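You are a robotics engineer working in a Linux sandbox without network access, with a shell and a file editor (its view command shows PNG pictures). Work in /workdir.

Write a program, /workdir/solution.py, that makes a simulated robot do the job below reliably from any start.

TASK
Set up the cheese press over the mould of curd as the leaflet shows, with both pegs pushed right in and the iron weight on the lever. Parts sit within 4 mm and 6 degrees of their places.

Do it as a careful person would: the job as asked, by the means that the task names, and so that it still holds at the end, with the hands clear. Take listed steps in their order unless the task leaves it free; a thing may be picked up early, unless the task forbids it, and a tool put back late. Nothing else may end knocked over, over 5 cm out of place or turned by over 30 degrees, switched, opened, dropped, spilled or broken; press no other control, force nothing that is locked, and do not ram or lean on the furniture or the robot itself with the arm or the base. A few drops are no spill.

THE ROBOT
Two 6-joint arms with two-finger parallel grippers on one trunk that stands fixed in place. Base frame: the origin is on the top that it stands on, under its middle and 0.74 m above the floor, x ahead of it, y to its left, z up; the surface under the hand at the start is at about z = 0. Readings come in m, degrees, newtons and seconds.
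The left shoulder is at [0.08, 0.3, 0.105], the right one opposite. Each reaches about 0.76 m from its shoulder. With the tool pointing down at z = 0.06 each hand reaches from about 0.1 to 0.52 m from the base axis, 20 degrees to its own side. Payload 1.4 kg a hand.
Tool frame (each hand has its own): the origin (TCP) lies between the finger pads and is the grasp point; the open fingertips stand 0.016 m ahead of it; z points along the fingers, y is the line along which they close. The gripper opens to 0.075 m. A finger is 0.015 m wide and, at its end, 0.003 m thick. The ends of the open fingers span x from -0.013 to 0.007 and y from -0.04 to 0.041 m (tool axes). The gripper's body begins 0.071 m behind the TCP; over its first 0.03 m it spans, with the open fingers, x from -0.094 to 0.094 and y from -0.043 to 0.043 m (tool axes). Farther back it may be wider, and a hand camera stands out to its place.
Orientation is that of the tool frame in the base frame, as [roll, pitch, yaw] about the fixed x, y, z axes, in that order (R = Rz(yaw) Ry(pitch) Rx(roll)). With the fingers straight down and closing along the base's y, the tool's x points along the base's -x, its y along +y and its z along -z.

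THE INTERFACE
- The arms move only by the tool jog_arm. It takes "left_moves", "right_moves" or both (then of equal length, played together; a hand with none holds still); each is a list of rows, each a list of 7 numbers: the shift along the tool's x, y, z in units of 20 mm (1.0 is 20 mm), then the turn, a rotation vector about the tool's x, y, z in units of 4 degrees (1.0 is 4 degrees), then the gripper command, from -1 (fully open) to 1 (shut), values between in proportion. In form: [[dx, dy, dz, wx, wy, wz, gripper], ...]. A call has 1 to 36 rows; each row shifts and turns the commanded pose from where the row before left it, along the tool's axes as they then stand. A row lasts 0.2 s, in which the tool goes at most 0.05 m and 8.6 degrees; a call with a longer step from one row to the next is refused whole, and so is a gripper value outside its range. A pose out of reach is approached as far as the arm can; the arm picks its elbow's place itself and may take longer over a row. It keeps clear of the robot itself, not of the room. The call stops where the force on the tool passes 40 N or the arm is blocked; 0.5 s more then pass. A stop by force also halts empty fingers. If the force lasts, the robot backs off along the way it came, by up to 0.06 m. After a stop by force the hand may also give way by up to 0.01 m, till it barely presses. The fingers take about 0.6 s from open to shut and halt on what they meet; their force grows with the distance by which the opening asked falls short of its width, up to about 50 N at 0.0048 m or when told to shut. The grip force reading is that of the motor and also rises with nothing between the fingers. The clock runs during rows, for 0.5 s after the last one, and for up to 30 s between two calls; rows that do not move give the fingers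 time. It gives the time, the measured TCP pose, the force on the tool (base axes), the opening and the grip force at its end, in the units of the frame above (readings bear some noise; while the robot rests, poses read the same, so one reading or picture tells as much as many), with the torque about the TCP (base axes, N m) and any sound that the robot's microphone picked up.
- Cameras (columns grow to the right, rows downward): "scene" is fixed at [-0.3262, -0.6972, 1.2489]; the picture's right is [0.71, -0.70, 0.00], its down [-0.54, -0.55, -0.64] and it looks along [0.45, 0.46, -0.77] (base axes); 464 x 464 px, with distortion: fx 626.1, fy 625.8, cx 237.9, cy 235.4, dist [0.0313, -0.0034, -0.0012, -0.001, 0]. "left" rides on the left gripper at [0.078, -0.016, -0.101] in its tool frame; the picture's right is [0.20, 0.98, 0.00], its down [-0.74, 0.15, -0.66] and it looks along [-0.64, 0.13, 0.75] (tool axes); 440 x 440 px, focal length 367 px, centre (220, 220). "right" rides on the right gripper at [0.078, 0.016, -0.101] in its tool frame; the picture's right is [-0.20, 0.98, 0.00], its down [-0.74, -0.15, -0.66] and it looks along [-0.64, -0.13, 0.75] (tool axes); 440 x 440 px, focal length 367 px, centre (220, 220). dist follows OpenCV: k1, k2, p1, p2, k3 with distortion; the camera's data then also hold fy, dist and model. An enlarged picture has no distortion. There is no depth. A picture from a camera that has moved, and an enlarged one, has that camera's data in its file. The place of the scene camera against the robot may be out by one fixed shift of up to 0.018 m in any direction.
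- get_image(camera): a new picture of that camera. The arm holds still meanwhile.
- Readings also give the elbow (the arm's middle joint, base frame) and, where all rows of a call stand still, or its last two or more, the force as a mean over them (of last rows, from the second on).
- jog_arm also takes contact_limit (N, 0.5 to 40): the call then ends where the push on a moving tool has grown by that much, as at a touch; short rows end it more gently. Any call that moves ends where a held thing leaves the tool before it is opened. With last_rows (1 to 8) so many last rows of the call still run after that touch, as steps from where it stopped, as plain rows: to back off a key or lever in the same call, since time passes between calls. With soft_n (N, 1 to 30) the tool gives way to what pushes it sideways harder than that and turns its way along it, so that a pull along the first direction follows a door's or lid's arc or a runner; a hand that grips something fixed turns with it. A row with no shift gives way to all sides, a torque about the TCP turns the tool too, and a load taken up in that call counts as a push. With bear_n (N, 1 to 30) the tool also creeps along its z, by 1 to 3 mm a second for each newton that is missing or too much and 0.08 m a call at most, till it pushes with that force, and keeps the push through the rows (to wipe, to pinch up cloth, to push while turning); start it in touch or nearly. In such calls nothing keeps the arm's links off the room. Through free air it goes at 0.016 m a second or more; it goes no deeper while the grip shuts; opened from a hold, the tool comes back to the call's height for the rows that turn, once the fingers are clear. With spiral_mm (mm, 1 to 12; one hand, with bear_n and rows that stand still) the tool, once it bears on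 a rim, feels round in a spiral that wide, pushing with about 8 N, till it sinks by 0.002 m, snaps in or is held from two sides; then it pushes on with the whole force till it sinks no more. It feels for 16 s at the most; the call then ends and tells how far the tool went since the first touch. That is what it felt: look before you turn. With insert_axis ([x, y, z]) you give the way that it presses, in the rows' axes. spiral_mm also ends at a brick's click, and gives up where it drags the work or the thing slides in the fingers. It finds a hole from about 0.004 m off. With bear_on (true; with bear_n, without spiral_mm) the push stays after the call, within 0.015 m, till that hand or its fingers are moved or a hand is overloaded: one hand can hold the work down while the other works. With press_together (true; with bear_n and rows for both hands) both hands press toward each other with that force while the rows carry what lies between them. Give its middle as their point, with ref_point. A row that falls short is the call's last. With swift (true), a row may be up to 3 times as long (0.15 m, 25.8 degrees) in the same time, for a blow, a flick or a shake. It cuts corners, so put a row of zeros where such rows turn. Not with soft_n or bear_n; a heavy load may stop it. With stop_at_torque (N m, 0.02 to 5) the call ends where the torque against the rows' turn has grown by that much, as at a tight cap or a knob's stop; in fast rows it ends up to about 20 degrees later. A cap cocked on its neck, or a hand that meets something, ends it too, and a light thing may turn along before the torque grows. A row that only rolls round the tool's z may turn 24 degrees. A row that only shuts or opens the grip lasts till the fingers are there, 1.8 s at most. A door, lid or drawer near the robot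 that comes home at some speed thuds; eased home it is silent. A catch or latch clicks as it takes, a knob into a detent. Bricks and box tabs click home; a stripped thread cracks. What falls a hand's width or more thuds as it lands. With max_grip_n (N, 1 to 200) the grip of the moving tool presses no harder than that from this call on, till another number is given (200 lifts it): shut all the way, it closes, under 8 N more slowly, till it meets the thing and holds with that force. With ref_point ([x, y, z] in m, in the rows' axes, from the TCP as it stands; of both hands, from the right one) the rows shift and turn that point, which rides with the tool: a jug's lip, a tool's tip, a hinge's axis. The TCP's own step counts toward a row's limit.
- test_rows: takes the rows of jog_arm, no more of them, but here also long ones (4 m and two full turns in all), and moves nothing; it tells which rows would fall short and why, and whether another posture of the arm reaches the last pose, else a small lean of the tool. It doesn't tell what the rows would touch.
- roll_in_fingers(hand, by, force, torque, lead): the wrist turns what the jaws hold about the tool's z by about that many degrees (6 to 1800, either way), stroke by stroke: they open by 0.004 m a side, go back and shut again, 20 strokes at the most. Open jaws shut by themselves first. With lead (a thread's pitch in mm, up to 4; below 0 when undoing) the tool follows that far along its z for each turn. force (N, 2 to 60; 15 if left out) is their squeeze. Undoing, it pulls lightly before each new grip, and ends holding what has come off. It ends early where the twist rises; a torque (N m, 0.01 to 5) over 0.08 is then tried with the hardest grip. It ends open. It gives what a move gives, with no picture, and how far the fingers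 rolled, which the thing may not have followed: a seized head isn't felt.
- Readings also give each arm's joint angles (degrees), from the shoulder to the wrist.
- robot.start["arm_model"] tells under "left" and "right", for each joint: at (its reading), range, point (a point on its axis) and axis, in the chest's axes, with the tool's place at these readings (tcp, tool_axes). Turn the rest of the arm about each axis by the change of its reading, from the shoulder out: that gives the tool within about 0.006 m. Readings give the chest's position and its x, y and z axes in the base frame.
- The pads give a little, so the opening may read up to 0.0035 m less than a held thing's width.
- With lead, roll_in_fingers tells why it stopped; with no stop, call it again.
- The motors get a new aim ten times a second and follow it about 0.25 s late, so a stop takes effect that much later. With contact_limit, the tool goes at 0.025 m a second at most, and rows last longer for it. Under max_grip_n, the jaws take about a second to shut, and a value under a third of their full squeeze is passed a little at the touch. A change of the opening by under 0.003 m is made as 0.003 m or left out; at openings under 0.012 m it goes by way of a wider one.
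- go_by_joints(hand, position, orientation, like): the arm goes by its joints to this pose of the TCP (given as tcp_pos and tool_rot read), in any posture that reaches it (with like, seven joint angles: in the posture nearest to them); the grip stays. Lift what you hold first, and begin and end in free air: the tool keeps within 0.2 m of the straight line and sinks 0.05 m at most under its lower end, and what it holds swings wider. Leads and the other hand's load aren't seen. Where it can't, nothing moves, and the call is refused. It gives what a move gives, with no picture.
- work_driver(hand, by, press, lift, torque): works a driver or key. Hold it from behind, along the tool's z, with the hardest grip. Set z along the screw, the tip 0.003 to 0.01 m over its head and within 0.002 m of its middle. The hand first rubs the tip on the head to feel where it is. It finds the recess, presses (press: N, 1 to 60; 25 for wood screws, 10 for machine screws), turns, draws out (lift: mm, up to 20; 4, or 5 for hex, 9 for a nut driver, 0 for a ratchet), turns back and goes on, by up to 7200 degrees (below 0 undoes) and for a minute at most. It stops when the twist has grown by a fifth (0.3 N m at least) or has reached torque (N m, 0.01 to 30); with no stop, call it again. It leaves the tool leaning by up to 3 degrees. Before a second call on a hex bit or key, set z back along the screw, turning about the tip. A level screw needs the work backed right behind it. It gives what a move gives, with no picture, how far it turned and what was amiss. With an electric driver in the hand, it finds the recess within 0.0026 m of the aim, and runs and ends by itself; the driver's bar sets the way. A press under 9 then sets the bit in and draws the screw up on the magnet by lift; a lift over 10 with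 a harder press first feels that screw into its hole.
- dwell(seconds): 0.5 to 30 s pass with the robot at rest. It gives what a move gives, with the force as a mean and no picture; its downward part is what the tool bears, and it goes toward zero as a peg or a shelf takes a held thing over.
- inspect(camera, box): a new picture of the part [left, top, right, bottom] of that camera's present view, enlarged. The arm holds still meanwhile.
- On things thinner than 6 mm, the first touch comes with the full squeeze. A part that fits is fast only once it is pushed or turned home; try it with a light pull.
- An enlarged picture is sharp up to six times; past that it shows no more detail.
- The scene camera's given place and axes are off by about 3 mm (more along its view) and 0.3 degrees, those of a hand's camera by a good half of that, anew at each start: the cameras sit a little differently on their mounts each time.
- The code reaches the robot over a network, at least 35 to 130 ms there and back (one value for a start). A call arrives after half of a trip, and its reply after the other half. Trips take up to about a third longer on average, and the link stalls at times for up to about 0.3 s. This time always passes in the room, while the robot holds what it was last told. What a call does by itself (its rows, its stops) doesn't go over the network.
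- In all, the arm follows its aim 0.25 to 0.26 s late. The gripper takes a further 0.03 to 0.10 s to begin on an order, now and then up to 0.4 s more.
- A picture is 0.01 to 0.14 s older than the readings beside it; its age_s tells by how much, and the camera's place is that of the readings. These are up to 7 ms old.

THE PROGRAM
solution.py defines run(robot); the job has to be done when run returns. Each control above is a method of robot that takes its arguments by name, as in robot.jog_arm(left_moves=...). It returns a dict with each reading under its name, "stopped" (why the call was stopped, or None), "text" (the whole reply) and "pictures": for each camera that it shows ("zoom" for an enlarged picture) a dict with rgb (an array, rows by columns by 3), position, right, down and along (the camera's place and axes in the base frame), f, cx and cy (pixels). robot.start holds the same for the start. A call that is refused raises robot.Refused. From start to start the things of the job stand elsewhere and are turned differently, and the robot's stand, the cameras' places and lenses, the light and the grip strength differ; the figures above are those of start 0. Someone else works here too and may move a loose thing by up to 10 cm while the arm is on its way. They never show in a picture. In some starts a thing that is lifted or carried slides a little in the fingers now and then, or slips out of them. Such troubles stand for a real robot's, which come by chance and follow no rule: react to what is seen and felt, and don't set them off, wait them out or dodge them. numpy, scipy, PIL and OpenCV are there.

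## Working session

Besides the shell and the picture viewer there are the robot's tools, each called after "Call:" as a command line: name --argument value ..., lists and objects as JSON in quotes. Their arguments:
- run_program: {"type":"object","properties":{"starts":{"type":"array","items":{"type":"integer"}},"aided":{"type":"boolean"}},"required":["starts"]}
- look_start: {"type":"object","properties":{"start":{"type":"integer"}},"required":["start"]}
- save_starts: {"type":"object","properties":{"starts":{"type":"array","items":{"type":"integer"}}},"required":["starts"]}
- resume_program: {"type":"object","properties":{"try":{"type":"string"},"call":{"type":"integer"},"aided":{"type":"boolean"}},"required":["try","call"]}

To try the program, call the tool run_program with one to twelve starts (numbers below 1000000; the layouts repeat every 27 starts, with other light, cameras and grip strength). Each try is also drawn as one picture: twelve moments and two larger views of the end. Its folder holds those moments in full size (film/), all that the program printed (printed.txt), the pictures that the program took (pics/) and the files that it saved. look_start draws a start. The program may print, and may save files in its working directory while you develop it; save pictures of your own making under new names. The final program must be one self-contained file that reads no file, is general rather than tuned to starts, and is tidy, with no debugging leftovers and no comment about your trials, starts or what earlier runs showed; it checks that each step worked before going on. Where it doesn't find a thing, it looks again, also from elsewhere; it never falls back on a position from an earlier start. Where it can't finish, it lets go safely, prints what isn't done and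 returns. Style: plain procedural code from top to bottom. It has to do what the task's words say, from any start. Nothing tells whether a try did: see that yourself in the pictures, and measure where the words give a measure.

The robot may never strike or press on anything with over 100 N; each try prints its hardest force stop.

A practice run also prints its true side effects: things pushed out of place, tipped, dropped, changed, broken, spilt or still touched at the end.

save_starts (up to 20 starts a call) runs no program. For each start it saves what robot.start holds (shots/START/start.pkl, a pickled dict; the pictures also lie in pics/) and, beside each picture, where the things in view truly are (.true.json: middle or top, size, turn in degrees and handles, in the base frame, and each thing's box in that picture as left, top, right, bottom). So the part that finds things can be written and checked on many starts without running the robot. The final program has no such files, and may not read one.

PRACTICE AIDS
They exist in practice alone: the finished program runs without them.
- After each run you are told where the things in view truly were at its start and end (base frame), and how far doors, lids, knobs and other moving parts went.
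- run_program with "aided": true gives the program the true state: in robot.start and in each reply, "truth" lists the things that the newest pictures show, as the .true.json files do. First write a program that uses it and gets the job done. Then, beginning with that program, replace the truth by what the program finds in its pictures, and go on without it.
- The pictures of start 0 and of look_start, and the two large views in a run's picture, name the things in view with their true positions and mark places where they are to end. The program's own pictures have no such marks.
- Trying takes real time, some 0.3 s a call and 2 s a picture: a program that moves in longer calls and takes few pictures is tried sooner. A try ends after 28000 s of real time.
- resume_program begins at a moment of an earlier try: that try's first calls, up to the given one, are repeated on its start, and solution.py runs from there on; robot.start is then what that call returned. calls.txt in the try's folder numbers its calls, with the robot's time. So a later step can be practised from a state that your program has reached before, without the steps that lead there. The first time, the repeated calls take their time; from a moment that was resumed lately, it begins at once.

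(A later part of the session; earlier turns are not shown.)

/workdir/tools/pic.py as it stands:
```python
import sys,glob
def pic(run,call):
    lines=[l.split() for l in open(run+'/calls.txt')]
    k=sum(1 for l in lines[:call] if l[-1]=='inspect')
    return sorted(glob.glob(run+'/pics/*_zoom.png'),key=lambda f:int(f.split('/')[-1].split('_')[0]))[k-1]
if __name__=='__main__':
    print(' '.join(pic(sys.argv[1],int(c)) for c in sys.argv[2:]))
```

```bash
cd /workdir; cat src/p8_plans.py src/pz_dev.py; cat /tmp/wk.py; cat dev/restore.py
```

```text
# ---------------------------------------------------------------- the leaflet's places, and plans

def peg_seat(x, y, z):
    return shift(x * MM, y * MM, z * MM) @ spin(0, -np.pi / 2)


PIVOT = shift(-0.1316, 0, 0.0223)

# In the leaflet's order: what each part sits on, its seat in that one's frame, how far it
# goes in, and the most newtons that it is pushed with.
SEATS = {"dish": ("base", shift(-0.055, 0, 0.046), 0.007, 5),
         "mould": ("base", shift(-0.055, 0, 0.05), 0.014, 5),
         "follower": ("mould", shift(z=0.048), 0.024, 5),
         "drilled post": ("base", shift(-0.13, 0, 0.0167), 0.03, 6),
         "plain post": ("base", shift(0.02, 0, 0.0167), 0.03, 6),
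         "long peg": ("base", peg_seat(-130, -56, 31), 0.0805, 5),
         "rail": ("base", shift(-0.055, 0, 0.1649), 0.09, 5),
         "ram": ("rail", shift(z=-0.0289), 0.0444, 5),
         "lever": ("drilled post", shift(z=0.2161) @ inverse(PIVOT), 0.033, 4),
         "short peg": ("drilled post", peg_seat(0, -14.9, 216.1), 0.0385, 3),
         "weight": ("lever", shift(0.1388, 0, 0.036), 0.027, 4)}
POSTS = ("drilled post", "plain post")
HALF_WAY = 0.05

# For each part: the points of it that go in first, what they meet, and how much to picture.
LEADS = {"dish": [((0, 0, 0), "base", 0.07)],
         "mould": [((0, 0, 0.01), "dish", 0.06)],
         "follower": [((0, 0, 0), "mould", 0.05)],
         "drilled post": [((0, 0, 0), "base", 0.04)],
         "plain post": [((0, 0, 0), "base", 0.04)],
         "long peg": [((0, 0, 0.075), "base", 0.04)],
         "rail": [((-0.075, 0, 0), "drilled post", 0.04), ((0.075, 0, 0), "plain post", 0.04)],
         "ram": [((0, 0, 0), "rail", 0.035)],
         "lever": [((-0.132, 0, 0.011), "drilled post", 0.04), ((0.018, 0, 0.011), "plain post", 0.04)],
         "short peg": [((0, 0, 0.03), "drilled post", 0.035)],
         "weight": [((0, 0, 0.005), "lever", 0.045)]}


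def way_in(name):
    return UP if "peg" in name else -UP


def seat_of(w, name):
    """Where a part belongs, in the room; the rail and the lever go by the posts' tops."""
    anchor, T = SEATS[name][:2]
    if name not in ("rail", "lever"):
        return where(w, anchor) @ T
    base = where(w, "base")
    a, b = (apply(inverse(base) @ where(w, post), (0, 0, 0.2161)) for post in POSTS)
    heading = spin(2, np.arctan2(b[1] - a[1], b[0] - a[0]))
    if name == "rail":
        return base @ shift(*(a + b)[:2] / 2, T[2, 3]) @ heading
    return base @ shift(*a) @ heading @ inverse(PIVOT)


def before_seat(w, name, left):
    """The pose of a part with this much of its way in still to go."""
    return seat_of(w, name) @ shift(*-way_in(name) * left)


def off_line(w, name):
    """How far a part is from its seat along its way in, and how far beside that way."""
    points = np.array([point for point, _, _ in LEADS[name]])
    miss = apply(inverse(seat_of(w, name)) @ where(w, name), points) - points
    along = miss @ way_in(name)
    return -along.mean(), np.linalg.norm(miss - np.outer(along, way_in(name)), axis=1).max()


def lead_doubt(w, name, point, meets, slack=0.7):
    """The spread of a point against what it meets (room axes), less some along its way in."""
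    T = where(w, name)
    across = T[:3, :3] @ (np.eye(3) - slack * np.outer(way_in(name), way_in(name))) @ adjoint(shift(*-np.array(point)))[:3]
    return across @ relative(w, meets, name)[2] @ across.T


def is_entered(w, name):
    left, aside = off_line(w, name)
    return -0.01 < left < SEATS[name][2] and aside < 0.007


def is_home(w, name):
    """Whether a part lies in its seat. Till it is pinned, the lever hangs down at its tail."""
    off = inverse(seat_of(w, name)) @ where(w, name)
    far = np.linalg.norm(apply(off, MIDDLE[name]) - MIDDLE[name])
    loose = name == "lever" and "short peg" not in w["done"]
    return (not holder_of(w, name) and far < (0.007 if loose else 0.002 if "peg" in name else 0.0032)
            and off[2, 2] > np.cos((7 if loose else 4) * DEG))


def freeing(w, name):
    """The shift that frees a thing from where it lies."""
    T = where(w, name)
    if name == w["step"] and is_entered(w, name):
        return before_seat(w, name, SEATS[name][2] + 0.012)[:3, 3] - T[:3, 3]
    if "peg" in name and "peg block" in w["frames"]:
        local = inverse(where(w, "peg block")) @ T
        tip = apply(local, (0, 0, SEATS[name][2]))
        if (abs(tip - MIDDLE["peg block"]) < (0.05, 0.046, 0.018)).all():
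            return -T[:3, 2] * (tip[1] * np.sign(local[1, 2]) + 0.053)
    return UP * (0.042 if name == "ram" else 0.03)


def way_out_of(w, name, drawn=0):
    by = freeing(w, name)
    return [moved(where(w, name), a) for a in np.linspace(drawn * unit(by), by, 3)]


def way_into(w, name, left=0):
    return [before_seat(w, name, a) for a in np.linspace(left, SEATS[name][2] + 0.012, 3)]


def levelling_grasps(w, hand, count):
    """Grasps that hold the lever level, each with the room that it takes."""
    lever = where(w, "lever")
    grasps = sliding_grasps(w, "lever", lever, seat_of(w, "lever"), [hand], count)
    for grasp in grasps:
        tools = with_backs(lever @ grasp["G"][None], [grasp["back"]])
        grasp["balls"] = swept(w, hand, "lever", [grasp["row"]], tools)[0]
        own_side = SIDE[hand] * (tools[0][0] - lever @ PIVOT)[1, 3]
        grasp["value"] *= np.clip(1 + own_side / 0.15, 0.25, 1)
    return grasps


def company_for(w, hand, name):
    """For the short peg, the other hand has to hold the lever."""
    return levelling_grasps(w, OTHER[hand], 24) if name == "short peg" else None


def plan_slide(w, name, start, goal, shares=(0.5, 0.2)):
    """The first grasp for sliding a peg to a goal, in one go or more, and how far it slides."""
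    plan = dict((sliding_grasps(w, name, start, goal) + [{"value": 0}])[0], share=1)
    for k, share in enumerate(shares):
        if plan["value"] < 1.2 * share:
            middle = between(start, goal, share)
            first = plan_slide(w, name, start, middle, ())
            value = 0.7 * min(first["value"], plan_slide(w, name, middle, goal, shares[:k])["value"])
            if value > plan["value"]:
                plan = dict(first, value=value, share=share)
    return plan


def plan_step(w, name):
    """The best route of a part to its seat. The long peg may be gripped anew half way out or in."""
    company = {hand: company_for(w, hand, name) for hand in HANDS}
    outs, ins = [(0, {"value": 9})], [(0, {"value": 9})]
    if name == "long peg":
        ins.append((HALF_WAY, plan_slide(w, name, before_seat(w, name, HALF_WAY), seat_of(w, name))))
        drawn = np.linalg.norm(freeing(w, name)) - 0.039
        if not holder_of(w, name) and drawn > 0.01:
            outs.append((drawn, plan_slide(w, name, where(w, name), way_out_of(w, name, drawn)[0])))
    routes = []
    for (drawn, draw), (left, finish) in itertools.product(outs, ins):
        if min(draw["value"], finish["value"]) > 0 and all(route["value"] < 1 for route in routes):
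            route = plan_route(w, name, way_out_of(w, name, drawn), way_into(w, name, left), company)
            if route:
                value = min(route["value"], 2 * draw["value"], 2 * finish["value"])
                routes.append(dict(route, value=value * 0.8 ** np.count_nonzero([drawn, left]),
                                   drawn=drawn, draw=draw, left=left))
    return max(routes, key=lambda route: route["value"], default=None)


def best_grip(w, name):
    firsts = first_grasps(w, name, way_out_of(w, name)).values()
    return max(0, *((first["score"] * GRASPS[name]["merit"]).max() for first in firsts))


def pushes(w, name, count):
    """Free straight pushes on the foot of a thing: where each starts and ends, and the thing's pose then."""
    T, rng = where(w, name), w["rng"]
    own, others = obstacles([(name, T)]), obstacles(things(w, name))
    balls, middle = placed(T, part_balls(name)), apply(T, MIDDLE[name])
    flat = (balls[:, :3] - middle) * [1, 1, 0]
    feet = balls[:, :3] + np.outer(0.006 - balls[:, 3], UP)
    feet, free = feet[feet[:, 2] < feet[:, 2].min() + 0.012], min(room_to_things(balls[None], others)[0], 0.003)
    for foot, side in zip(feet[rng.integers(len(feet), size=count)], rng.integers(4, size=count)):
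        way = apply(spin(2, side * np.pi / 2 + side % 2 * rng.uniform(-0.5, 0.5)), np.linalg.svd(flat)[2][0])
        line = np.c_[foot - np.outer(np.arange(0, 0.4, 0.002), way), np.zeros(200)]
        touch = line[np.argmax(room_to_things(line[:, None], own) > 0.004), :3]
        step, motions = way * rng.uniform(0.025, 0.11) / 6, [np.eye(4)]
        for k in range(6):
            at = touch + k * step
            arm = (at - apply(motions[-1], middle)) * [1, 1, 0]
            turn = np.cross(arm, step)[2] / (arm @ arm + 0.8 * flat.var(0).sum())
            motions.append(shift(*at + step) @ spin(2, turn) @ shift(*-at) @ motions[-1])
        if motions[-1][0, 0] > 0.6 and room_to_things(placed(np.array(motions), balls), others).min() > free - 0.002:
            yield touch - 0.008 * way, touch + 6 * step, motions[-1] @ T


def plan_shove(w, name):
    """A push with shut fingers to where a thing can be gripped: the hand, its poses, and the thing's."""
    plans, rng = [], w["rng"]
    for (start, end, after), hand in itertools.product(list(pushes(w, name, 150)), HANDS):
        tools = spin(2, rng.uniform(0, 7, 150)) @ spin(1, rng.uniform(2, np.pi, 150)) @ spin(2, rng.uniform(0, 7, 150))
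        way = np.array([moved(tools @ shift(z=-0.016), tip) for tip in (start + 0.04 * UP, start, (start + end) / 2, end)])
        score = reach_score(w, hand, way).min(0)
        way, score = way[:, score > 0][:, :30], score[score > 0][:30]
        for T, but in zip(way if len(score) else [], (None, None, name, name)):
            space = dict(space_for(w, hand, but, alone=True), balls=closing_balls(hand, 0, 0), nimble=NIMBLE)
            score = np.minimum(score, (room(space, reading_for(w, hand, T, 1)) - 0.002) / 0.016)
        if len(score) and score.max() > 0 and not w["held"][hand]:
            plans.append((score.max(), hand, way[:, score.argmax()], after))

    def worth(plan):
        grip = best_grip(dict(w, frames={**w["frames"], name: ("room", plan[3])}), name)
        return all_told(plan[0], grip + 0.1 / (1 + 3 * gap(plan[3], shift(0.3))[0]))

    plans.sort(key=lambda plan: -plan[0] * rng.uniform(0.3, 1))
    return max(plans[:16], key=worth, default=None)


def hardness(score):
    return 1 / (np.maximum(score, 0) + 0.04)


def step_hardness(w, name, site, firsts):
    """About how hard a step would be with the base at this site."""
    w = dict(w, frames=dict(w["frames"], base=("room", site)))
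    for earlier in list(SEATS)[:list(SEATS).index(name)]:
        w["frames"][earlier] = ("room", seat_of(w, earlier))
    costs = []
    for hand in HANDS:
        last = ratings(w, hand, name, way_into(w, name), company=company_for(w, hand, name))
        ending = hardness(last["score"] * GRASPS[name]["merit"])
        costs.append((hardness(firsts[hand]["score"]) + ending).min())
        costs.append(min(hardness(first["score"]).min() for first in firsts.values()) + ending.min()
                     + (3 if "peg" in name else 1.5))
    return min(costs)


def better_sites(w):
    """Routes for the base to sites where the arms can build the press with more ease."""
    here = {"station": where(w, "base"), "cost": 0}
    routes = routes_to_table(w, "base", way_out_of(w, "base"), 6000)
    for route in routes:
        far, turn = gap(here["station"], route["station"])
        route["cost"] = 6 + hardness(route["value"]) + 4 * far + 0.3 * turn
    routes.sort(key=lambda route: route["cost"])
    for name, count in (("long peg", 110), ("lever", 45), ("weight", 34), ("rail", 26), ("short peg", 20),
                        ("plain post", 10), ("drilled post", 8), ("ram", 6), ("mould", 4), ("dish", 4)):
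        firsts = first_grasps(w, name, way_out_of(w, name, HALF_WAY if name == "long peg" else 0))
        routes = routes[:count]
        for route in [here] + routes:
            cost = step_hardness(w, name, route["station"], firsts)
            route["cost"] += cost
            route.setdefault("costs", []).append(cost)  # DEV
        routes.sort(key=lambda route: route["cost"])
    for route in [here] + routes[:2]:  # DEV
        note(w, "SITE", route["station"][:2, 3] / MM, round(to_twist(route["station"])[5] / DEG), route["cost"], np.array(route["costs"]))  # DEV
    return [route for route in routes if route["cost"] < here["cost"]]
#DEV{
import sys, time, pickle, os
sys.path.insert(0, "/workdir/dev")
np.set_printoptions(precision=1, suppress=True, linewidth=170)


def note(w, *words):
    if "log" in w:
        print("%6.1f %5.0f" % (w.get("reply", {}).get("clock", 0), time.process_time()),
              *[round(x, 2) if isinstance(x, float) else x for x in words], file=w["log"], flush=True)


def dev_reply(w, reply):
    if "log" in w:
        for t in reply.get("truth") or []:
            w["truth"][t["name"]] = t


def dev_fit(w, view, name, fit):
    if "log" not in w or fit is None:
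        return
    bad = fit["worth"] < GOOD_FIT
    note(w, "   fit%s" % (" BAD" if bad else ""), w["calls"], view["camera"], name, "q%.2f s%.1f n%d" % (fit["quality"], fit["surprise"], fit["length"]), "slid %d" % fit["slid"] if fit["slid"] else "")
    pickle.dump({"call": w["calls"], "name": name, "camera": view["camera"], "f": view["f"], "centre": view["centre"], "pose": fit["pose"],
                 "quality": fit["quality"], "spread": relative(w, CAMERAS[view["camera"]], name)[2],
                 "w": {k: w[k] for k in ("frames", "q", "width", "errors", "load", "held")}}, w["fits"])
    w["fits"].flush()
    view.setdefault("raw", np.clip(view["rgb"], 0, 255).astype(np.uint8)[..., ::-1])
    img = view.setdefault("drawn", view["raw"].copy())
    uv = pixels(view, apply(fit["pose"] @ inverse(fit["about"]), fit["marks"]["X"]))
    for (u, v), m in zip(uv, fit["match"]):
        if 0 <= u < view["size"] - 1 and 0 <= v < view["size"] - 1:
            img[int(round(v)), int(round(u))] = (0, 255, 0) if m > 0.4 else (255, 0, 255)
    os.makedirs("fits", exist_ok=True)
    cv2.imwrite("fits/%04d.png" % w["calls"], img)


def true_world(w):
    import truth
    P = truth.true_poses(list(w["truth"].values()), fixtures=False)
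    return P


def dev_truth(w):
    if "cheese press base" not in w["truth"] or "base" not in w["frames"]:
        return
    P = true_world(w)
    B, b = inverse(P["base"]), inverse(where(w, "base"))
    note(w, "TRUTH base", P["base"][:3, 3] / MM, w["truth"]["cheese press base"]["yaw"], "believed", where(w, "base")[:3, 3] / MM)
    import truth
    for t in w["truth"].values():
        n = truth.NAMES.get(t["name"])
        if n in SEATS and n in w["frames"] and w["frames"][n][0] != "room":
            note(w, "TRUTH", n, apply(B, t["centre"]) / MM, t["yaw"], t["tilt"], t["foot_top_z"], "believed", apply(b @ where(w, n), MIDDLE[n]) / MM)


def dev_error(w, name):
    if not w.get("truth"):
        return ""
    P = dev_poses(w)
    A = where(w, name)
    out = []
    for other in (POSTS if name in POSTS else [name]):
        if other in P:
            S = spin(2, np.array([0, np.pi])) if name in ("peg block", "rack", "cradle") else np.eye(4)[None] if name == "leaflet" else symmetries(name)
            S = spin(2, np.arange(36) * 10 * DEG) if name in POSTS and abs(A[2, 2]) < 0.5 else S
            out.append((np.linalg.norm(apply(A, MIDDLE[name]) - apply(P[other], MIDDLE[name])), min(gap(A @ s, P[other])[1] for s in S), other == name))
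    if not out:
        return "?"
    far, turn, same = min(out)
    return "%s %.0fmm %.0fd%s" % ("ok" if far < 0.045 and turn < 15 * DEG else "WRONG", far / MM, turn / DEG, "" if same else " other")


def dev_weigh(w, view, name, fit, worth, support, tint, share):
    note(w, "   weigh", getattr(w["robot"], "w", {}).get("calls"), view["camera"], name, "%.2f = q%.2f e%.2f t%.2f n%d" % (worth, fit["quality"], support, tint, 100 * share), dev_error(w, name), "s%.1f" % fit["surprise"])


def dev_record(w, view, name):
    if "weighs" in w:
        T, _, spread = relative(w, CAMERAS[view["camera"]], name)
        small = {k: w[k] for k in ("frames", "q", "width", "errors", "load", "held", "block", "truth")}
        pickle.dump({"call": w["robot"].w["calls"], "name": name, "camera": view["camera"], "f": view["f"], "centre": view["centre"],
                     "table": (view["tones"] - view["tints"])[0, 0], "w": small, "spread": spread}, w["weighs"])
        w["weighs"].flush()


class Counting:
    def __init__(self, w):
        self.w, self.robot = w, w["robot"]

    def __getattr__(self, key):
        if key not in ("start", "Refused", "w"):
            self.w["calls"] += 1
        return getattr(self.robot, key)


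def dev_begin(w):
    import truth
    w["robot"], w["fits"] = Counting(w), open("fits.pkl", "wb")
    w["weighs"] = open("weighs.pkl", "wb")
    w["log"], w["truth"], w["calls"] = open("log.txt", "w"), {}, 0
    for t in w["robot"].start.get("truth") or []:
        w["truth"][t["name"]] = t


def dev_poses(w):
    import truth
    P = truth.true_poses(list(w["truth"].values()))
    if "peg block" in P:
        c = P["peg block"][:3, 3] - [-.111, .12, 0]
        P.setdefault("ram", shift(c[0], c[1], .004))
        P.setdefault("long peg", P["peg block"] @ shift(-.03, -.0448, .03) @ spin(0, -np.pi / 2))
        P.setdefault("short peg", P["peg block"] @ shift(.03, -.0448, .03) @ spin(0, -np.pi / 2))
    return P


def dev_place(w):
    P = dev_poses(w)
    for n, T in P.items():
        about = adjoint(pose(T[:3, :3].T))
        set_frame(w, n, "room", T, about @ doubt((3, 3, 0.7), (0.2, 0.2, 2)) @ about.T)


def dev_found(w):
    for name in SEARCH_ORDER:
        note(w, "FOUND", name, "%.2f" % w["faith"].get(name, 0), dev_error(w, name) if name in w["frames"] else "MISSING")
    return os.path.exists("/workdir/dev/DETECT_ONLY")


def dev_drop(w, hand, aims):
    name = w["held"][hand]
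    if not name or not os.path.exists("/workdir/dev/DROP") or name in w.setdefault("dropped", []):
        return False
    w["dropped"].append(name)
    words = open("/workdir/dev/DROP").read().split()
    rng = np.random.default_rng(int(abs(w["robot"].start["left_tcp_pos"][0]) * 1e4) + len(w["dropped"]) + int(words[0][-1]))
    if rng.uniform() > float(words[0]) or name.split()[-1] in words[1:]:
        return False
    k = max(int(len(aims) * rng.uniform(0.1, 0.8)), 1)
    send(w, hand, aims[:k])
    rows, _ = rows_for(w, hand, aims[k:k + 2])
    note(w, "INJECTED DROP", name, apply(where(w, name), MIDDLE[name]) / MM)
    take_in(w, w["robot"].jog_arm(**{hand + "_moves": [r[:6] + [-1] for r in rows] + [[0] * 6 + [-1]] * 3 + [[0] * 6 + [1]] * 5}))
    w["aim"][hand] = _
    snap(w, "scene")
    import truth
    note(w, "FELL", name, [(t["centre"], t["tilt"], t["foot_top_z"]) for t in w["truth"].values() if truth.NAMES.get(t["name"]) == name])
    return True


def dev_end(w):
    snap(w, "scene")
    dev_truth(w)
#DEV}
import sys;sys.path.insert(0,'/workdir/dev');sys.path.insert(0,'/workdir/tools')
from restore import *
import subprocess,scipy.linalg as sl
from PIL import Image
run,lo,hi,step=sys.argv[1],int(sys.argv[2]),int(sys.argv[3]),int(sys.argv[4])
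S=[s for s in states(run) if lo<=s['call']<=hi and s['name'] in NEWTONS][::step]
files=subprocess.run(['python3','/workdir/tools/pic.py','runs/'+run]+[str(s['call']) for s in S],capture_output=True,text=True,cwd='/workdir').stdout.split()
w=restore(run,lo+5);out=[]
for s,f in zip(S,files):
    w.update(s['w'])
    view=make_view({'rgb':np.array(Image.open('/workdir/'+f).convert('RGB')),'f':s['f'],'cx':s['centre'][0]+.5,'cy':s['centre'][1]+.5})
    others=seen_from(where(w,CAMERAS[s['camera']]),scenery(w,s['camera'],s['name']))
    fit=settle(view,s['name'],s['pose'],np.sqrt(doubt(.3,.1)),np.zeros(6),others)
    if not fit: continue
    m=fit['marks'];L=m['length']*np.where(m['outline'],1,.4);n=m['normal'];K=15*np.eye(2)
    wk=sl.eigvalsh((n.T*L*fit['match'])@n+.6*K,(n.T*L)@n+K)[0]
    out.append((s['call'],s['camera'],s['name'],fit['quality'],wk,np.linalg.eigvalsh((n.T*L)@n)[0]))
pickle.dump(out,open(f'/tmp/wk_{run}.pkl','wb'))
if len(sys.argv)>5:
    print(' '.join('%d%s:%.2f/%.2f(%d)'%(c,cam[0],q,k,l) for c,cam,n,q,k,l in out if n==sys.argv[5]))
else:
    for name in NEWTONS:
        a=np.array([o[3:5] for o in out if o[2]==name and o[3]>.36])
        if len(a): print(name,len(a),np.percentile(a[:,1],[0,2,5,10,50]).round(2).tolist())
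import sys;sys.path.insert(0,'/workdir/dev')
from layouts import *
def states(run):
    f=open(f'/workdir/runs/{run}/fits.pkl','rb')
    while True:
        try: yield pickle.load(f)
        except EOFError: return
def restore(run,call=10**9):
    last=None
    for s in states(run):
        if s['call']>call: break
        last=s
    st=pickle.load(open('/workdir/shots/0/start.pkl','rb'));w=new_world(type('R',(),{'start':st}))
    w.update(last['w'])
    ys=np.concatenate([apply(T,CORNERS[n])[:,1] for n,T in things(w)]);w['span']=(ys.min(),ys.max())
    w['log']=sys.stdout
    return w
```

```bash
cd /workdir; cat src/p6_motion.py; cp -r src bak/src_1930
```

```text
# ---------------------------------------------------------------- moving
#
# The joints are springs with friction: the aim sent to them differs from the posture
# wanted by the sag under the load and by the friction's band.

def aim_for(w, hand, q):
    return q - load_torques(w, hand, links(hand, q)) / STIFFNESS + w["bias"][hand]


def rows_for(w, hand, aims, split=True):
    """The rows of jog_arm that lead through these aims."""
    grip = 1.0 if w["held"][hand] else float(1 - 2 * w["opening"][hand] / OPEN)
    rows, last = [], w["aim"][hand]
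    for aim in np.clip(aims, LOW - DEG, HIGH + DEG):
        far, turn = gap(tool_pose(hand, last), tool_pose(hand, aim))
        count = int(max(far / 0.042, turn / (7.5 * DEG)) * split) + 1
        T = tool_pose(hand, np.linspace(last, aim, count + 1))
        for step in inverse(T[:-1]) @ T[1:]:
            rows.append((to_twist(step) / np.repeat([0.02, 4 * DEG], 3)).tolist() + [grip])
        last = aim
    return rows, last


def send(w, hand, aims):
    """Plays the aims, one a row; False if the robot stopped on the way."""
    rows, last = rows_for(w, hand, aims)
    for k in range(0, len(rows), 36):
        reply = take_in(w, w["robot"].jog_arm(**{hand + "_moves": rows[k:k + 36]}))
        if reply["stopped"]:
            note(w, "STOPPED", reply["stopped"])  # DEV
            lose_aim(w, hand)
            return False
    w["aim"][hand] = last
    return True


def lose_aim(w, hand):
    """After a stop the robot aims at where it is."""
    w["bias"][hand] = np.zeros(6)
    w["aim"][hand] = aim_for(w, hand, w["q"][hand])


def eased(length, speed):
    t = np.linspace(0, 1, int(length / speed / 0.2) + 3)[1:]
    return t * t * (3 - 2 * t)


def stays_upright(w, name):
    return name in UPRIGHT and where(w, name)[2, 2] > np.cos(18 * DEG)


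def travel(w, hand, goal):
    """Takes the arm through free air to a posture; False if there is no way."""
    name = w["held"][hand]
    upright = w["frames"][name][1][:3, 2] if stays_upright(w, name) else None
    if name and not holds(w, hand):
        return False
    if np.isnan(goal).any() or room(space_for(w, hand), goal[None])[0] < 0:
        note(w, "GOAL not free", hand, goal / DEG)  # DEV
        return False
    for wanted in (0.035, 0.022, 0.022, 0.012):
        path = find_path(space_for(w, hand), w["q"][hand], goal, wanted, upright)
        note(w, "path", hand, wanted, path and len(path))  # DEV
        if path is None:
            continue
        speed = (0.14 if w["held"][hand] else 0.22) * (1 if wanted > 0.03 else 0.6)
        q = np.vstack([a + eased(np.linalg.norm((b - a) * LEVERS), speed)[:, None] * (b - a)
                       for a, b in zip(path, path[1:])])
        aims = aim_for(w, hand, q)
        trial = rows_for(w, hand, aims[::-(len(aims) // 36 + 1)][::-1], split=False)[0]
        if would_fall_short(w, hand, trial):
            continue
        if dev_drop(w, hand, aims):  # DEV
            return False  # DEV
        if not send(w, hand, aims + FRICTION * np.tanh((goal - path[-2]) / DEG)):
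            return False
        miss = goal - w["q"][hand]
        note(w, "arrived", hand, miss / DEG)  # DEV
        if np.linalg.norm(miss * LEVERS) < 0.03:
            w["bias"][hand] = w["bias"][hand] + 0.5 * miss
            return True
        lose_aim(w, hand)
    return False


def would_fall_short(w, hand, rows):
    try:
        reply = w["robot"].test_rows(**{hand + "_moves": rows})
    except w["robot"].Refused:
        return False
    if hand + " hand would fall short" in reply:  # DEV
        note(w, "SHORT", reply["text"])  # DEV
    return hand + " hand would fall short" in reply


def glide(w, hand, T, speed=0.04):
    """Moves the tool straight to T; the friction is met as each joint sets off."""
    start = where(w, hand)
    far, turn = gap(start, T)
    shares = eased(max(far, 0.2 * turn), speed)
    q = reading_for(w, hand, np.array([between(start, T, s) for s in shares]))
    if np.isnan(q).any() or abs(np.diff(q, axis=0, prepend=w["q"][hand][None])).max() > 0.3:
        note(w, "GLIDE out of reach")  # DEV
        return False
    lag = w["aim"][hand] - aim_for(w, hand, w["q"][hand])
    low, high = np.minimum(lag, -FRICTION), np.maximum(lag, FRICTION)
    aims = []
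    for posture, step in zip(q, np.diff(q, axis=0, prepend=w["q"][hand][None])):
        lag = np.clip(lag + 3 * step, low, high)
        aims.append(aim_for(w, hand, posture) + lag)
    return send(w, hand, aims)


def push_on(w, hand):
    """The force that the arm's springs put on the tool, beyond what it carries."""
    q = w["q"][hand]
    arms = np.array([torques(hand, links(hand, q), (0, 0, 0), way) for way in np.eye(3)]).T
    band = FRICTION * STIFFNESS
    return np.linalg.lstsq(arms / band[:, None], (w["aim"][hand] - aim_for(w, hand, q)) / FRICTION, rcond=None)[0]


def nudge(w, hand, T, enough=0.0008, tries=3):
    """Adds what is missing to the aim till the tool is at T, or is held back."""
    for _ in range(tries):
        far, turn = gap(where(w, hand), T)
        miss = reading_for(w, hand, T) - w["q"][hand]
        if max(far, 0.12 * turn) < enough or not abs(miss).max() < 0.2:
            break
        if np.linalg.norm(push_on(w, hand)) > 8 + 0.5 * w["load"][hand][0]:
            break
        send(w, hand, [w["aim"][hand] + miss])


def relax(w, hand):
    """Takes all push off the arm where it stands."""
    send(w, hand, np.linspace(w["aim"][hand], aim_for(w, hand, w["q"][hand]), 4)[1:])


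def work_fingers(w, hand, rows=4):
    return send(w, hand, [w["aim"][hand]] * rows)


def park(w, hand):
    return abs(w["q"][hand] - PARK).max() < 0.05 or travel(w, hand, PARK)


def make_way(w, hand):
    """Parks the other arm, unless it holds something."""
    if not w["held"][OTHER[hand]]:
        park(w, OTHER[hand])


def rise(w, hand):
    """Lifts a hand straight up from among the things, tilting it no more than its wrist needs."""
    start = tool_pose(hand, w["q"][hand])
    axis = unit(np.cross(start[:3, 3] - shoulder(hand), UP))
    T = np.tile(start, (70, 1, 1))
    T[:, :3, :3] = Rotation.from_rotvec(np.outer(np.arange(len(T)) * DEG, axis)).as_matrix() @ start[:3, :3]
    way = []
    for height in eased(0.25, 0.07) * max(TALLEST + 0.08 - start[2, 3], 0):
        q = joints_for(hand, moved(T, height * UP))
        way += list(q[joint_room(q) > DEG][:1])
    free = room(space_for(w, hand), np.array([w["q"][hand]] + way))
    way = way[:np.argmax(np.r_[free[1:] < min(free[0] - 0.002, 0.01), True])]
    return bool(way) and send(w, hand, way)


def around(point, reach):
    return point + reach * np.vstack([np.eye(3), -np.eye(3)])


def doubt_after(w, hand, q, names, points, spread):
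    """How unsure the offset between the named things would be after a look from this posture."""
    w = dict(w, q={**w["q"], hand: q})
    square, T = window(w, hand, names[-1], points), where(w, CAMERAS[hand])
    if square is None:
        return spread
    noise = np.zeros((3, 3))
    for name in names:
        marks = marks_due(w, hand, square, name)
        across = marks["normal"] @ T[:3, :2].T * (np.sqrt(marks["length"]) / marks["X"][:, 2])[:, None]
        noise += np.linalg.inv(across.T @ across * 2000 + np.eye(3) * 1e4) + np.eye(3) * 0.0002 ** 2
    return spread - spread @ np.linalg.solve(spread + noise, spread)


def go_to_any(w, hand, postures):
    return any(travel(w, hand, reading_for(w, hand, tool_pose(hand, q))) for q in postures[:3])


def facing(w, space, point, distances, height):
    """Free postures in which a hand's camera has a point well in view, from above some height."""
    rng, hand = w["rng"], space["hand"]
    ahead = distances[:, None] * rng.normal((0, -0.2, 1), (0.13, 0.07, 0), (len(distances), 3))
    T = tool_pose(hand, rng.uniform(LOW, HIGH, (len(ahead), 6)))
    T[:, :3, 3] = point - np.einsum("nij,nj->ni", T[:, :3, :3], apply(w["frames"][CAMERAS[hand]][1], ahead))
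    q = joints_for(hand, T)
    q = q[(joint_room(q) > 8 * DEG) & (T[:, 2, 3] > height)][:700]
    return q[room(space, q) > 0.036][:40] if len(q) else q


def overlook(w, spot, points, weights):
    """Takes the camera of an empty hand high over a spot, to where it sees most of the points."""
    choices = []
    for hand in (hand for hand in HANDS if not w["held"][hand]):
        w["opening"][hand] = OPEN
        parked = dict(w, q={other: w["q"][other] if w["held"][other] else PARK for other in HANDS})
        q = facing(w, space_for(parked, hand), spot, w["rng"].uniform(0.4, 0.65, 60000), TALLEST + 0.04)
        gains = np.array([in_sight(dict(w, q={**parked["q"], hand: reading_for(w, hand, T)}), hand, points) @ weights
                          * (T[2, 3] / np.linalg.norm(T[:3, 3] - spot)) ** 0.5 for T in tool_pose(hand, q)])
        choices.append((gains.max(initial=0) * w["rng"].uniform(0.8, 1), hand, q[np.argsort(-gains)]))
    _, hand, postures = max(choices)
    note(w, "overlook", spot / MM, [(round(g, 1), len(q)) for g, _, q in choices], weights.sum())  # DEV
    make_way(w, hand)
    go_to_any(w, hand, postures)
    return hand


def watch(w, hand, names, points, spread, keep_off=np.zeros((0, 4))):
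    """Takes an empty hand's camera to where it best tells these points of the last named thing."""
    space = space_for(w, hand)
    space["robot"] = np.vstack([space["robot"], keep_off])
    q = facing(w, space, apply(where(w, names[-1]), points.mean(0)), 0.18 + w["rng"].exponential(0.08, 12000), 0.05)
    costs = [np.sqrt(np.trace(doubt_after(w, hand, posture, names, points, spread)))
             * (1 + 0.2 * np.linalg.norm((posture - w["q"][hand]) * LEVERS)) for posture in q]
    note(w, "watch", hand, names, len(q), np.sqrt(np.trace(spread)) / MM, np.sort(costs)[:3] / MM)  # DEV
    return go_to_any(w, hand, q[np.argsort(costs)])
```

```bash
cd /workdir; export OMP_NUM_THREADS=1 OPENBLAS_NUM_THREADS=1; sed -i 's/restore(run,lo+5)/restore(run)/' /tmp/wk.py; (time python3 /tmp/wk.py 024_start5 150 420 1 base) 2>&1 | fold -w 200 & (time python3 /tmp/wk.py 023_start4 150 1400 2) 2>&1; wait
```

```text
214s:0.57/0.38(96) 221r:0.03/0.04(235) 225r:0.43/0.05(262) 231l:0.58/0.09(119) 235l:0.43/0.06(282) 236s:0.15/0.13(95) 237s:0.37/0.12(273) 240l:0.92/0.60(0) 256s:0.15/0.14(96) 257s:0.39/0.14(272) 265s:
0.16/0.14(93) 266s:0.37/0.12(273) 285r:0.10/0.14(46) 300l:0.13/0.16(17) 316s:0.14/0.13(93) 317s:0.50/0.22(244) 320s:0.43/0.27(83) 321l:0.38/0.06(195) 322s:0.71/0.41(8) 326r:0.38/0.09(192) 327r:0.32/0.
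06(300) 330r:0.33/0.06(293) 338l:0.26/0.08(218) 342r:0.48/0.13(117) 343r:0.42/0.08(166) 348r:0.40/0.09(186) 352r:0.42/0.11(152) 361l:0.27/0.07(209) 362s:0.47/0.19(40) 366r:0.37/0.15(177) 367r:0.48/0.0
8(220) 372r:0.47/0.10(233) 375r:0.43/0.15(100) 376r:0.50/0.13(140) 381r:0.47/0.12(158) 391s:0.39/0.38(35) 396s:0.54/0.43(32) 397l:0.18/0.12(189) 398s:0.71/0.35(11) 402r:0.46/0.10(164) 403r:0.44/0.07(2
70) 408r:0.41/0.06(308) 416l:0.13/0.07(180) 420r:0.40/0.07(212)

real	0m20.427s
user	0m19.623s
sys	0m0.370s
base 63 [0.31, 0.33, 0.44, 0.47, 0.61]
dish 31 [0.44, 0.48, 0.51, 0.53, 0.65]
mould 50 [0.4, 0.47, 0.49, 0.54, 0.59]
follower 30 [0.31, 0.35, 0.42, 0.49, 0.58]
drilled post 63 [0.36, 0.49, 0.52, 0.55, 0.61]
plain post 51 [0.39, 0.41, 0.45, 0.5, 0.58]
long peg 27 [0.27, 0.27, 0.31, 0.42, 0.64]
rail 24 [0.27, 0.36, 0.47, 0.51, 0.64]
ram 18 [0.43, 0.46, 0.49, 0.51, 0.65]
lever 57 [0.22, 0.25, 0.45, 0.51, 0.61]
short peg 17 [0.51, 0.51, 0.51, 0.52, 0.66]
weight 34 [0.6, 0.63, 0.66, 0.73, 0.77]

real	0m33.800s
user	0m32.558s
sys	0m0.842s
```

```bash
cd /workdir; for r in runs/023_* runs/024_*; do echo $r $(tail -1 $r/log.txt | cut -c1-14) $(wc -l < $r/calls.txt); done; grep -a -n "SHOVE\|shoving" runs/024_start7/log.txt | head -40 | cut -c1-150
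```

```text
runs/023_start11 1779.6 517 T 1355
runs/023_start17 952.8 338 T 679
runs/023_start33 1915.7 943 T 1081
runs/023_start4 2029.5 702 T 1291
runs/023_start41 953.1 332 T 666
runs/023_start7 1408.3 458 T 972
runs/024_start1 2829.7 825 T 1901
runs/024_start12 766.4 402 T 564
runs/024_start2 1711.2 802 T 1048
runs/024_start5 1418.6 476 T 1176
runs/024_start7 4870.2 2186 s 3026
runs/024_start8 1127.9 488 T 911
1809:1313.4   523 SHOVE plain post right [ 394.3 -112.7   20.7] [ 350.  -130.8   20.7]
1819:1347.3   523 shoving [-1.  -0.7  1.7] [-0.2 -0.5 -1.6]
1820:1348.4   523 shoving [0.6 0.3 0.2] [ 0.3 -1.   0.5]
1821:1350.5   524 shoving [0.7 1.6 2.2] [ 0.  -0.9  2.6]
1822:1352.6   524 shoving [-1.1 -1.7 -0.5] [-0.1 -1.   2.3]
1823:1354.8   524 shoving [-1.4 -1.5 -0.7] [-0.1 -1.2  1.3]
1824:1356.9   524 shoving [0.5 0.  0.9] [-0.1 -1.3  1.5]
1825:1359.0   524 shoving [-0.1 -0.8 -0.4] [-0.3 -1.1  1.1]
1826:1361.1   524 shoving [-0.4 -0.2  0.5] [-0.  -0.9  2.4]
2047:1498.3   620 SHOVE plain post right [ 354.6 -114.8   32.8] [ 322.5 -127.9   32.8]
2055:1531.9   621 shoving [-0.   0.8  3.1] [ 0.2 -0.5  0.1]
2056:1533.8   621 shoving [ 0.8 -0.8  1.3] [ 1.1 -1.   3.1]
2057:1534.9   621 shoving [-1.8  0.7  0.1] [ 1.  -0.3  3.4]
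2058:1537.1   621 shoving [-0.8  0.8 -0.3] [-0.4 -0.9  1.9]
2059:1538.3   621 shoving [ 0.  -0.3  1.1] [-0.1 -0.8  2.7]
2060:1540.2   621 shoving [-1.3  0.6  0.3] [-0.3 -0.6  2.3]
2061:1542.3   621 shoving [-6.1  1.3 -0.5] [-1.6 -1.4  2.4]
2062:1544.5   621 shoving [-10.4   2.1  -0.5] [-4.6 -3.3  2. ]
2268:1675.5   709 SHOVE plain post right [ 340.8 -122.5   30.9] [ 307.1 -136.6   30.9]
2276:1707.9   709 shoving [0.7 0.7 2.5] [ 0.3 -0.8  0. ]
2277:1709.8   709 shoving [ 0.8 -1.   1.4] [ 1.  -1.1  2.7]
2278:1711.8   709 shoving [-0.8  0.   0. ] [ 0.5 -0.6  2.3]
2279:1713.9   709 shoving [-4.9  2.  -0.3] [-0.6 -1.2  2.4]
2280:1716.0   709 shoving [-9.7  3.1 -0.3] [-3.8 -3.1  2.3]
2281:1718.3   709 shoving [-14.3   4.6  -0.6] [-7.3 -5.2  2.5]
2547:1872.6   812 SHOVE plain post right [ 347.1 -133.2   23.8] [ 313.4 -147.3   23.8]
2554:1906.0   812 shoving [0.5 1.2 1.4] [-0.4 -1.3 -0.1]
2555:1907.1   812 shoving [0.3 0.3 1.3] [-0.  -2.5  1.4]
2556:1909.2   812 shoving [ 0.7 -0.1 -0.9] [ 1.  -3.1  2.4]
2557:1911.3   812 shoving [-1.1  2.6  0. ] [ 0.  -4.   3.8]
2558:1913.5   812 shoving [-3.2  7.6 -1.3] [-2.6 -5.   4. ]
2559:1915.0   812 shoving [-4.9 12.3 -2.8] [-5.3 -5.5  3.7]
2800:2054.4   884 SHOVE plain post right [ 343.  -125.3   31.1] [ 309.4 -138.7   31.1]
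2808:2084.7   884 shoving [-0.7  0.8  0.2] [-0.5 -0.1 -2.1]
2809:2085.8   884 shoving [-0.4  0.4  0.2] [-0.3 -0.5 -0.7]
2810:2087.9   884 shoving [-0.3 -0.5  1.5] [ 0.5 -0.7  2.6]
2811:2090.0   884 shoving [-4.5  2.2 -0.5] [-0.7 -1.2  1.8]
2812:2092.2   884 shoving [-8.8  3.5 -1.2] [-3.6 -2.5  0.7]
2813:2094.9   884 shoving [-13.1   5.1  -1.5] [-7.4 -4.3  0.1]
3067:2245.5   970 SHOVE plain post right [ 344.4 -127.3   33.1] [ 313.1 -139.8   33.1]
```

```bash
cd /workdir; cat src/p2_shapes.py | cut -c1-170
```

```text
# ---------------------------------------------------------------- the things, in mm

def post_solids(stuff, slot, drilled):
    low = [bore(0, 14.2, 23.8, 8.8)] if drilled else []
    high = [bore(0, 216.1, 29.7, 8.8)] if drilled else []
    tines = [block(0, y, [(slot, 23.7, 8.4), (234.2, 23.7, 8.4), (238, 19, 3.6)], stuff, high)
             for y in (-10.65, 10.65)]
    return [block(0, 0, [(0, 15.9, 19.9), (3, 19.8, 23.8), (29.3, 19.8, 23.8)], stuff, low),
            box(0, 0, 29.3, 148.2, 29.4, 35.5, stuff),
            box(0, 0, 148.2, slot, 23.7, 29.7, stuff)] + tines


def peg_solids(stuff, length):
    return [lathe(0, 0, [(-23.5, 14.8), (-20.8, 17.9), (-1.7, 17.9), (0, 14.9)], stuff),
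            lathe(0, 0, [(0, 7.9), (length - 7, 7.9), (length, 2.9)], "brass")]


def cup_solids(stuff, levels, floor, inside):
    return [lathe(0, 0, levels, stuff, [lathe(0, 0, [(floor, inside), (levels[-1][0], inside)])])]


def pairs(a, b):
    return list(itertools.product((-a, a), (-b, b)))


SHAPES = {
    "base": [box(0, 0, 16, 46, 340, 112, "wood",
                 [box(x, 0, 16, 46, 20, 24) for x in (-130, 20)] + [bore(-130, 31, 112, 8.8)])]
    + [box(x, 0, 0, 16, 24, 132, "wood") for x in (-158, 158)]
    + [lathe(x - 55, y, [(46, 7.8), (50, 7.8), (53, 4)], "brass") for x, y in pairs(40.4, 40.4)],
    "dish": cup_solids("steel", [(0, 100), (2, 104), (18, 104)], 4, 96.7),
    "mould": cup_solids("white", [(0, 83), (72.1, 83)], 47.2, 77.3),
    "follower": [lathe(0, 0, [(0, 69.6), (2.9, 74.2), (13.9, 74.2)], "cream"),
                 lathe(0, 0, [(13.9, 29.5), (36.5, 29.5), (38, 26.5)], "cream")],
    "drilled post": post_solids("dark", 205, True),
    "plain post": post_solids("wood", 199, False),
    "long peg": peg_solids("red", 80.5),
    "rail": [box(0, 0, 0, 15.6, 204, 48, "wood",
                 [box(x, 0, 0, 15.6, 25, 31) for x in (-75, 75)] + [box(0, 0, 0, 15.6, 19, 19)])],
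    "ram": [block(0, 0, [(0, 14, 14), (3, 18.1, 18.1), (83, 18.1, 18.1), (86, 14, 14)], "pale")],
    "lever": [box(0, 0, 11.3, 33, 313.2, 11.9, "wood", [bore(-131.6, 22.3, 11.9, 8.8)]),
              box(-150.6, 0, -1, 11.3, 12, 11.9, "wood"),
              lathe(138.8, 0, [(33, 36), (36.1, 36)], "brass"),
              lathe(138.8, 0, [(36.1, 7.8), (58.7, 7.8), (62.2, 3.4)], "brass")],
    "short peg": peg_solids("blue", 38.5),
    "weight": cup_solids("iron", [(0, 50), (33, 50)], 0, 13),
    "rack": [box(0, 0, 0, 34.3, 190, 50, "pale",
                 [box(70, 0, 4, 34.3, 20, 20)] + [box(x, 0, 4, 34.3, 22, 26) for x in (0, -70)])],
    "peg block": [box(0, 0, 0, 44.3, 99.6, 89.6, "pale")],
    "cradle": [box(0, 0, 0, 3, 240, 36, "pale")]
    + [box(x, y, 3, 26.2, 20, 11, "pale") for x, y in pairs(110, 12.6)],
    "leaflet": [loft([[(-211, y - 2, z), (211, y - 2, z), (211, y + 2, z), (-211, y + 2, z)]
                      for y, z in ((-94, 0), (57, 262))], "paper")],
}


def cup_outline(floor, height, diameter):
    wall = [box(diameter / 2 - 2, 0, 0, height, 4, diameter / 5, at=spin(2, a))
            for a in np.arange(16) * np.pi / 8]
    return [lathe(0, 0, [(0, diameter), (floor, diameter)])] + wall


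BASE_OUTLINE = ([box(-81.5, 0, 16, 46, 177, 112), box(101.5, 0, 16, 46, 137, 112)]
                + [box(20, y, 16, 46, 26, 42) for y in (-35, 35)] + SHAPES["base"][1:])
OUTLINES = dict(SHAPES, base=BASE_OUTLINE, dish=cup_outline(4, 18, 104),
                mould=cup_outline(48, 72, 83),
                leaflet=[box(0, 15 * k, 53 * k, 53 * k + 53, 422, 193 - 30 * k) for k in range(5)])
CORNERS = {name: np.vstack([s["corners"] for s in solids]) for name, solids in SHAPES.items()}
MIDDLE = {name: (c.min(0) + c.max(0)) / 2 for name, c in CORNERS.items()}
ROUND = ("dish", "mould", "follower", "weight", "long peg", "short peg")
UPRIGHT = ("dish", "mould", "follower", "weight", "base")
```

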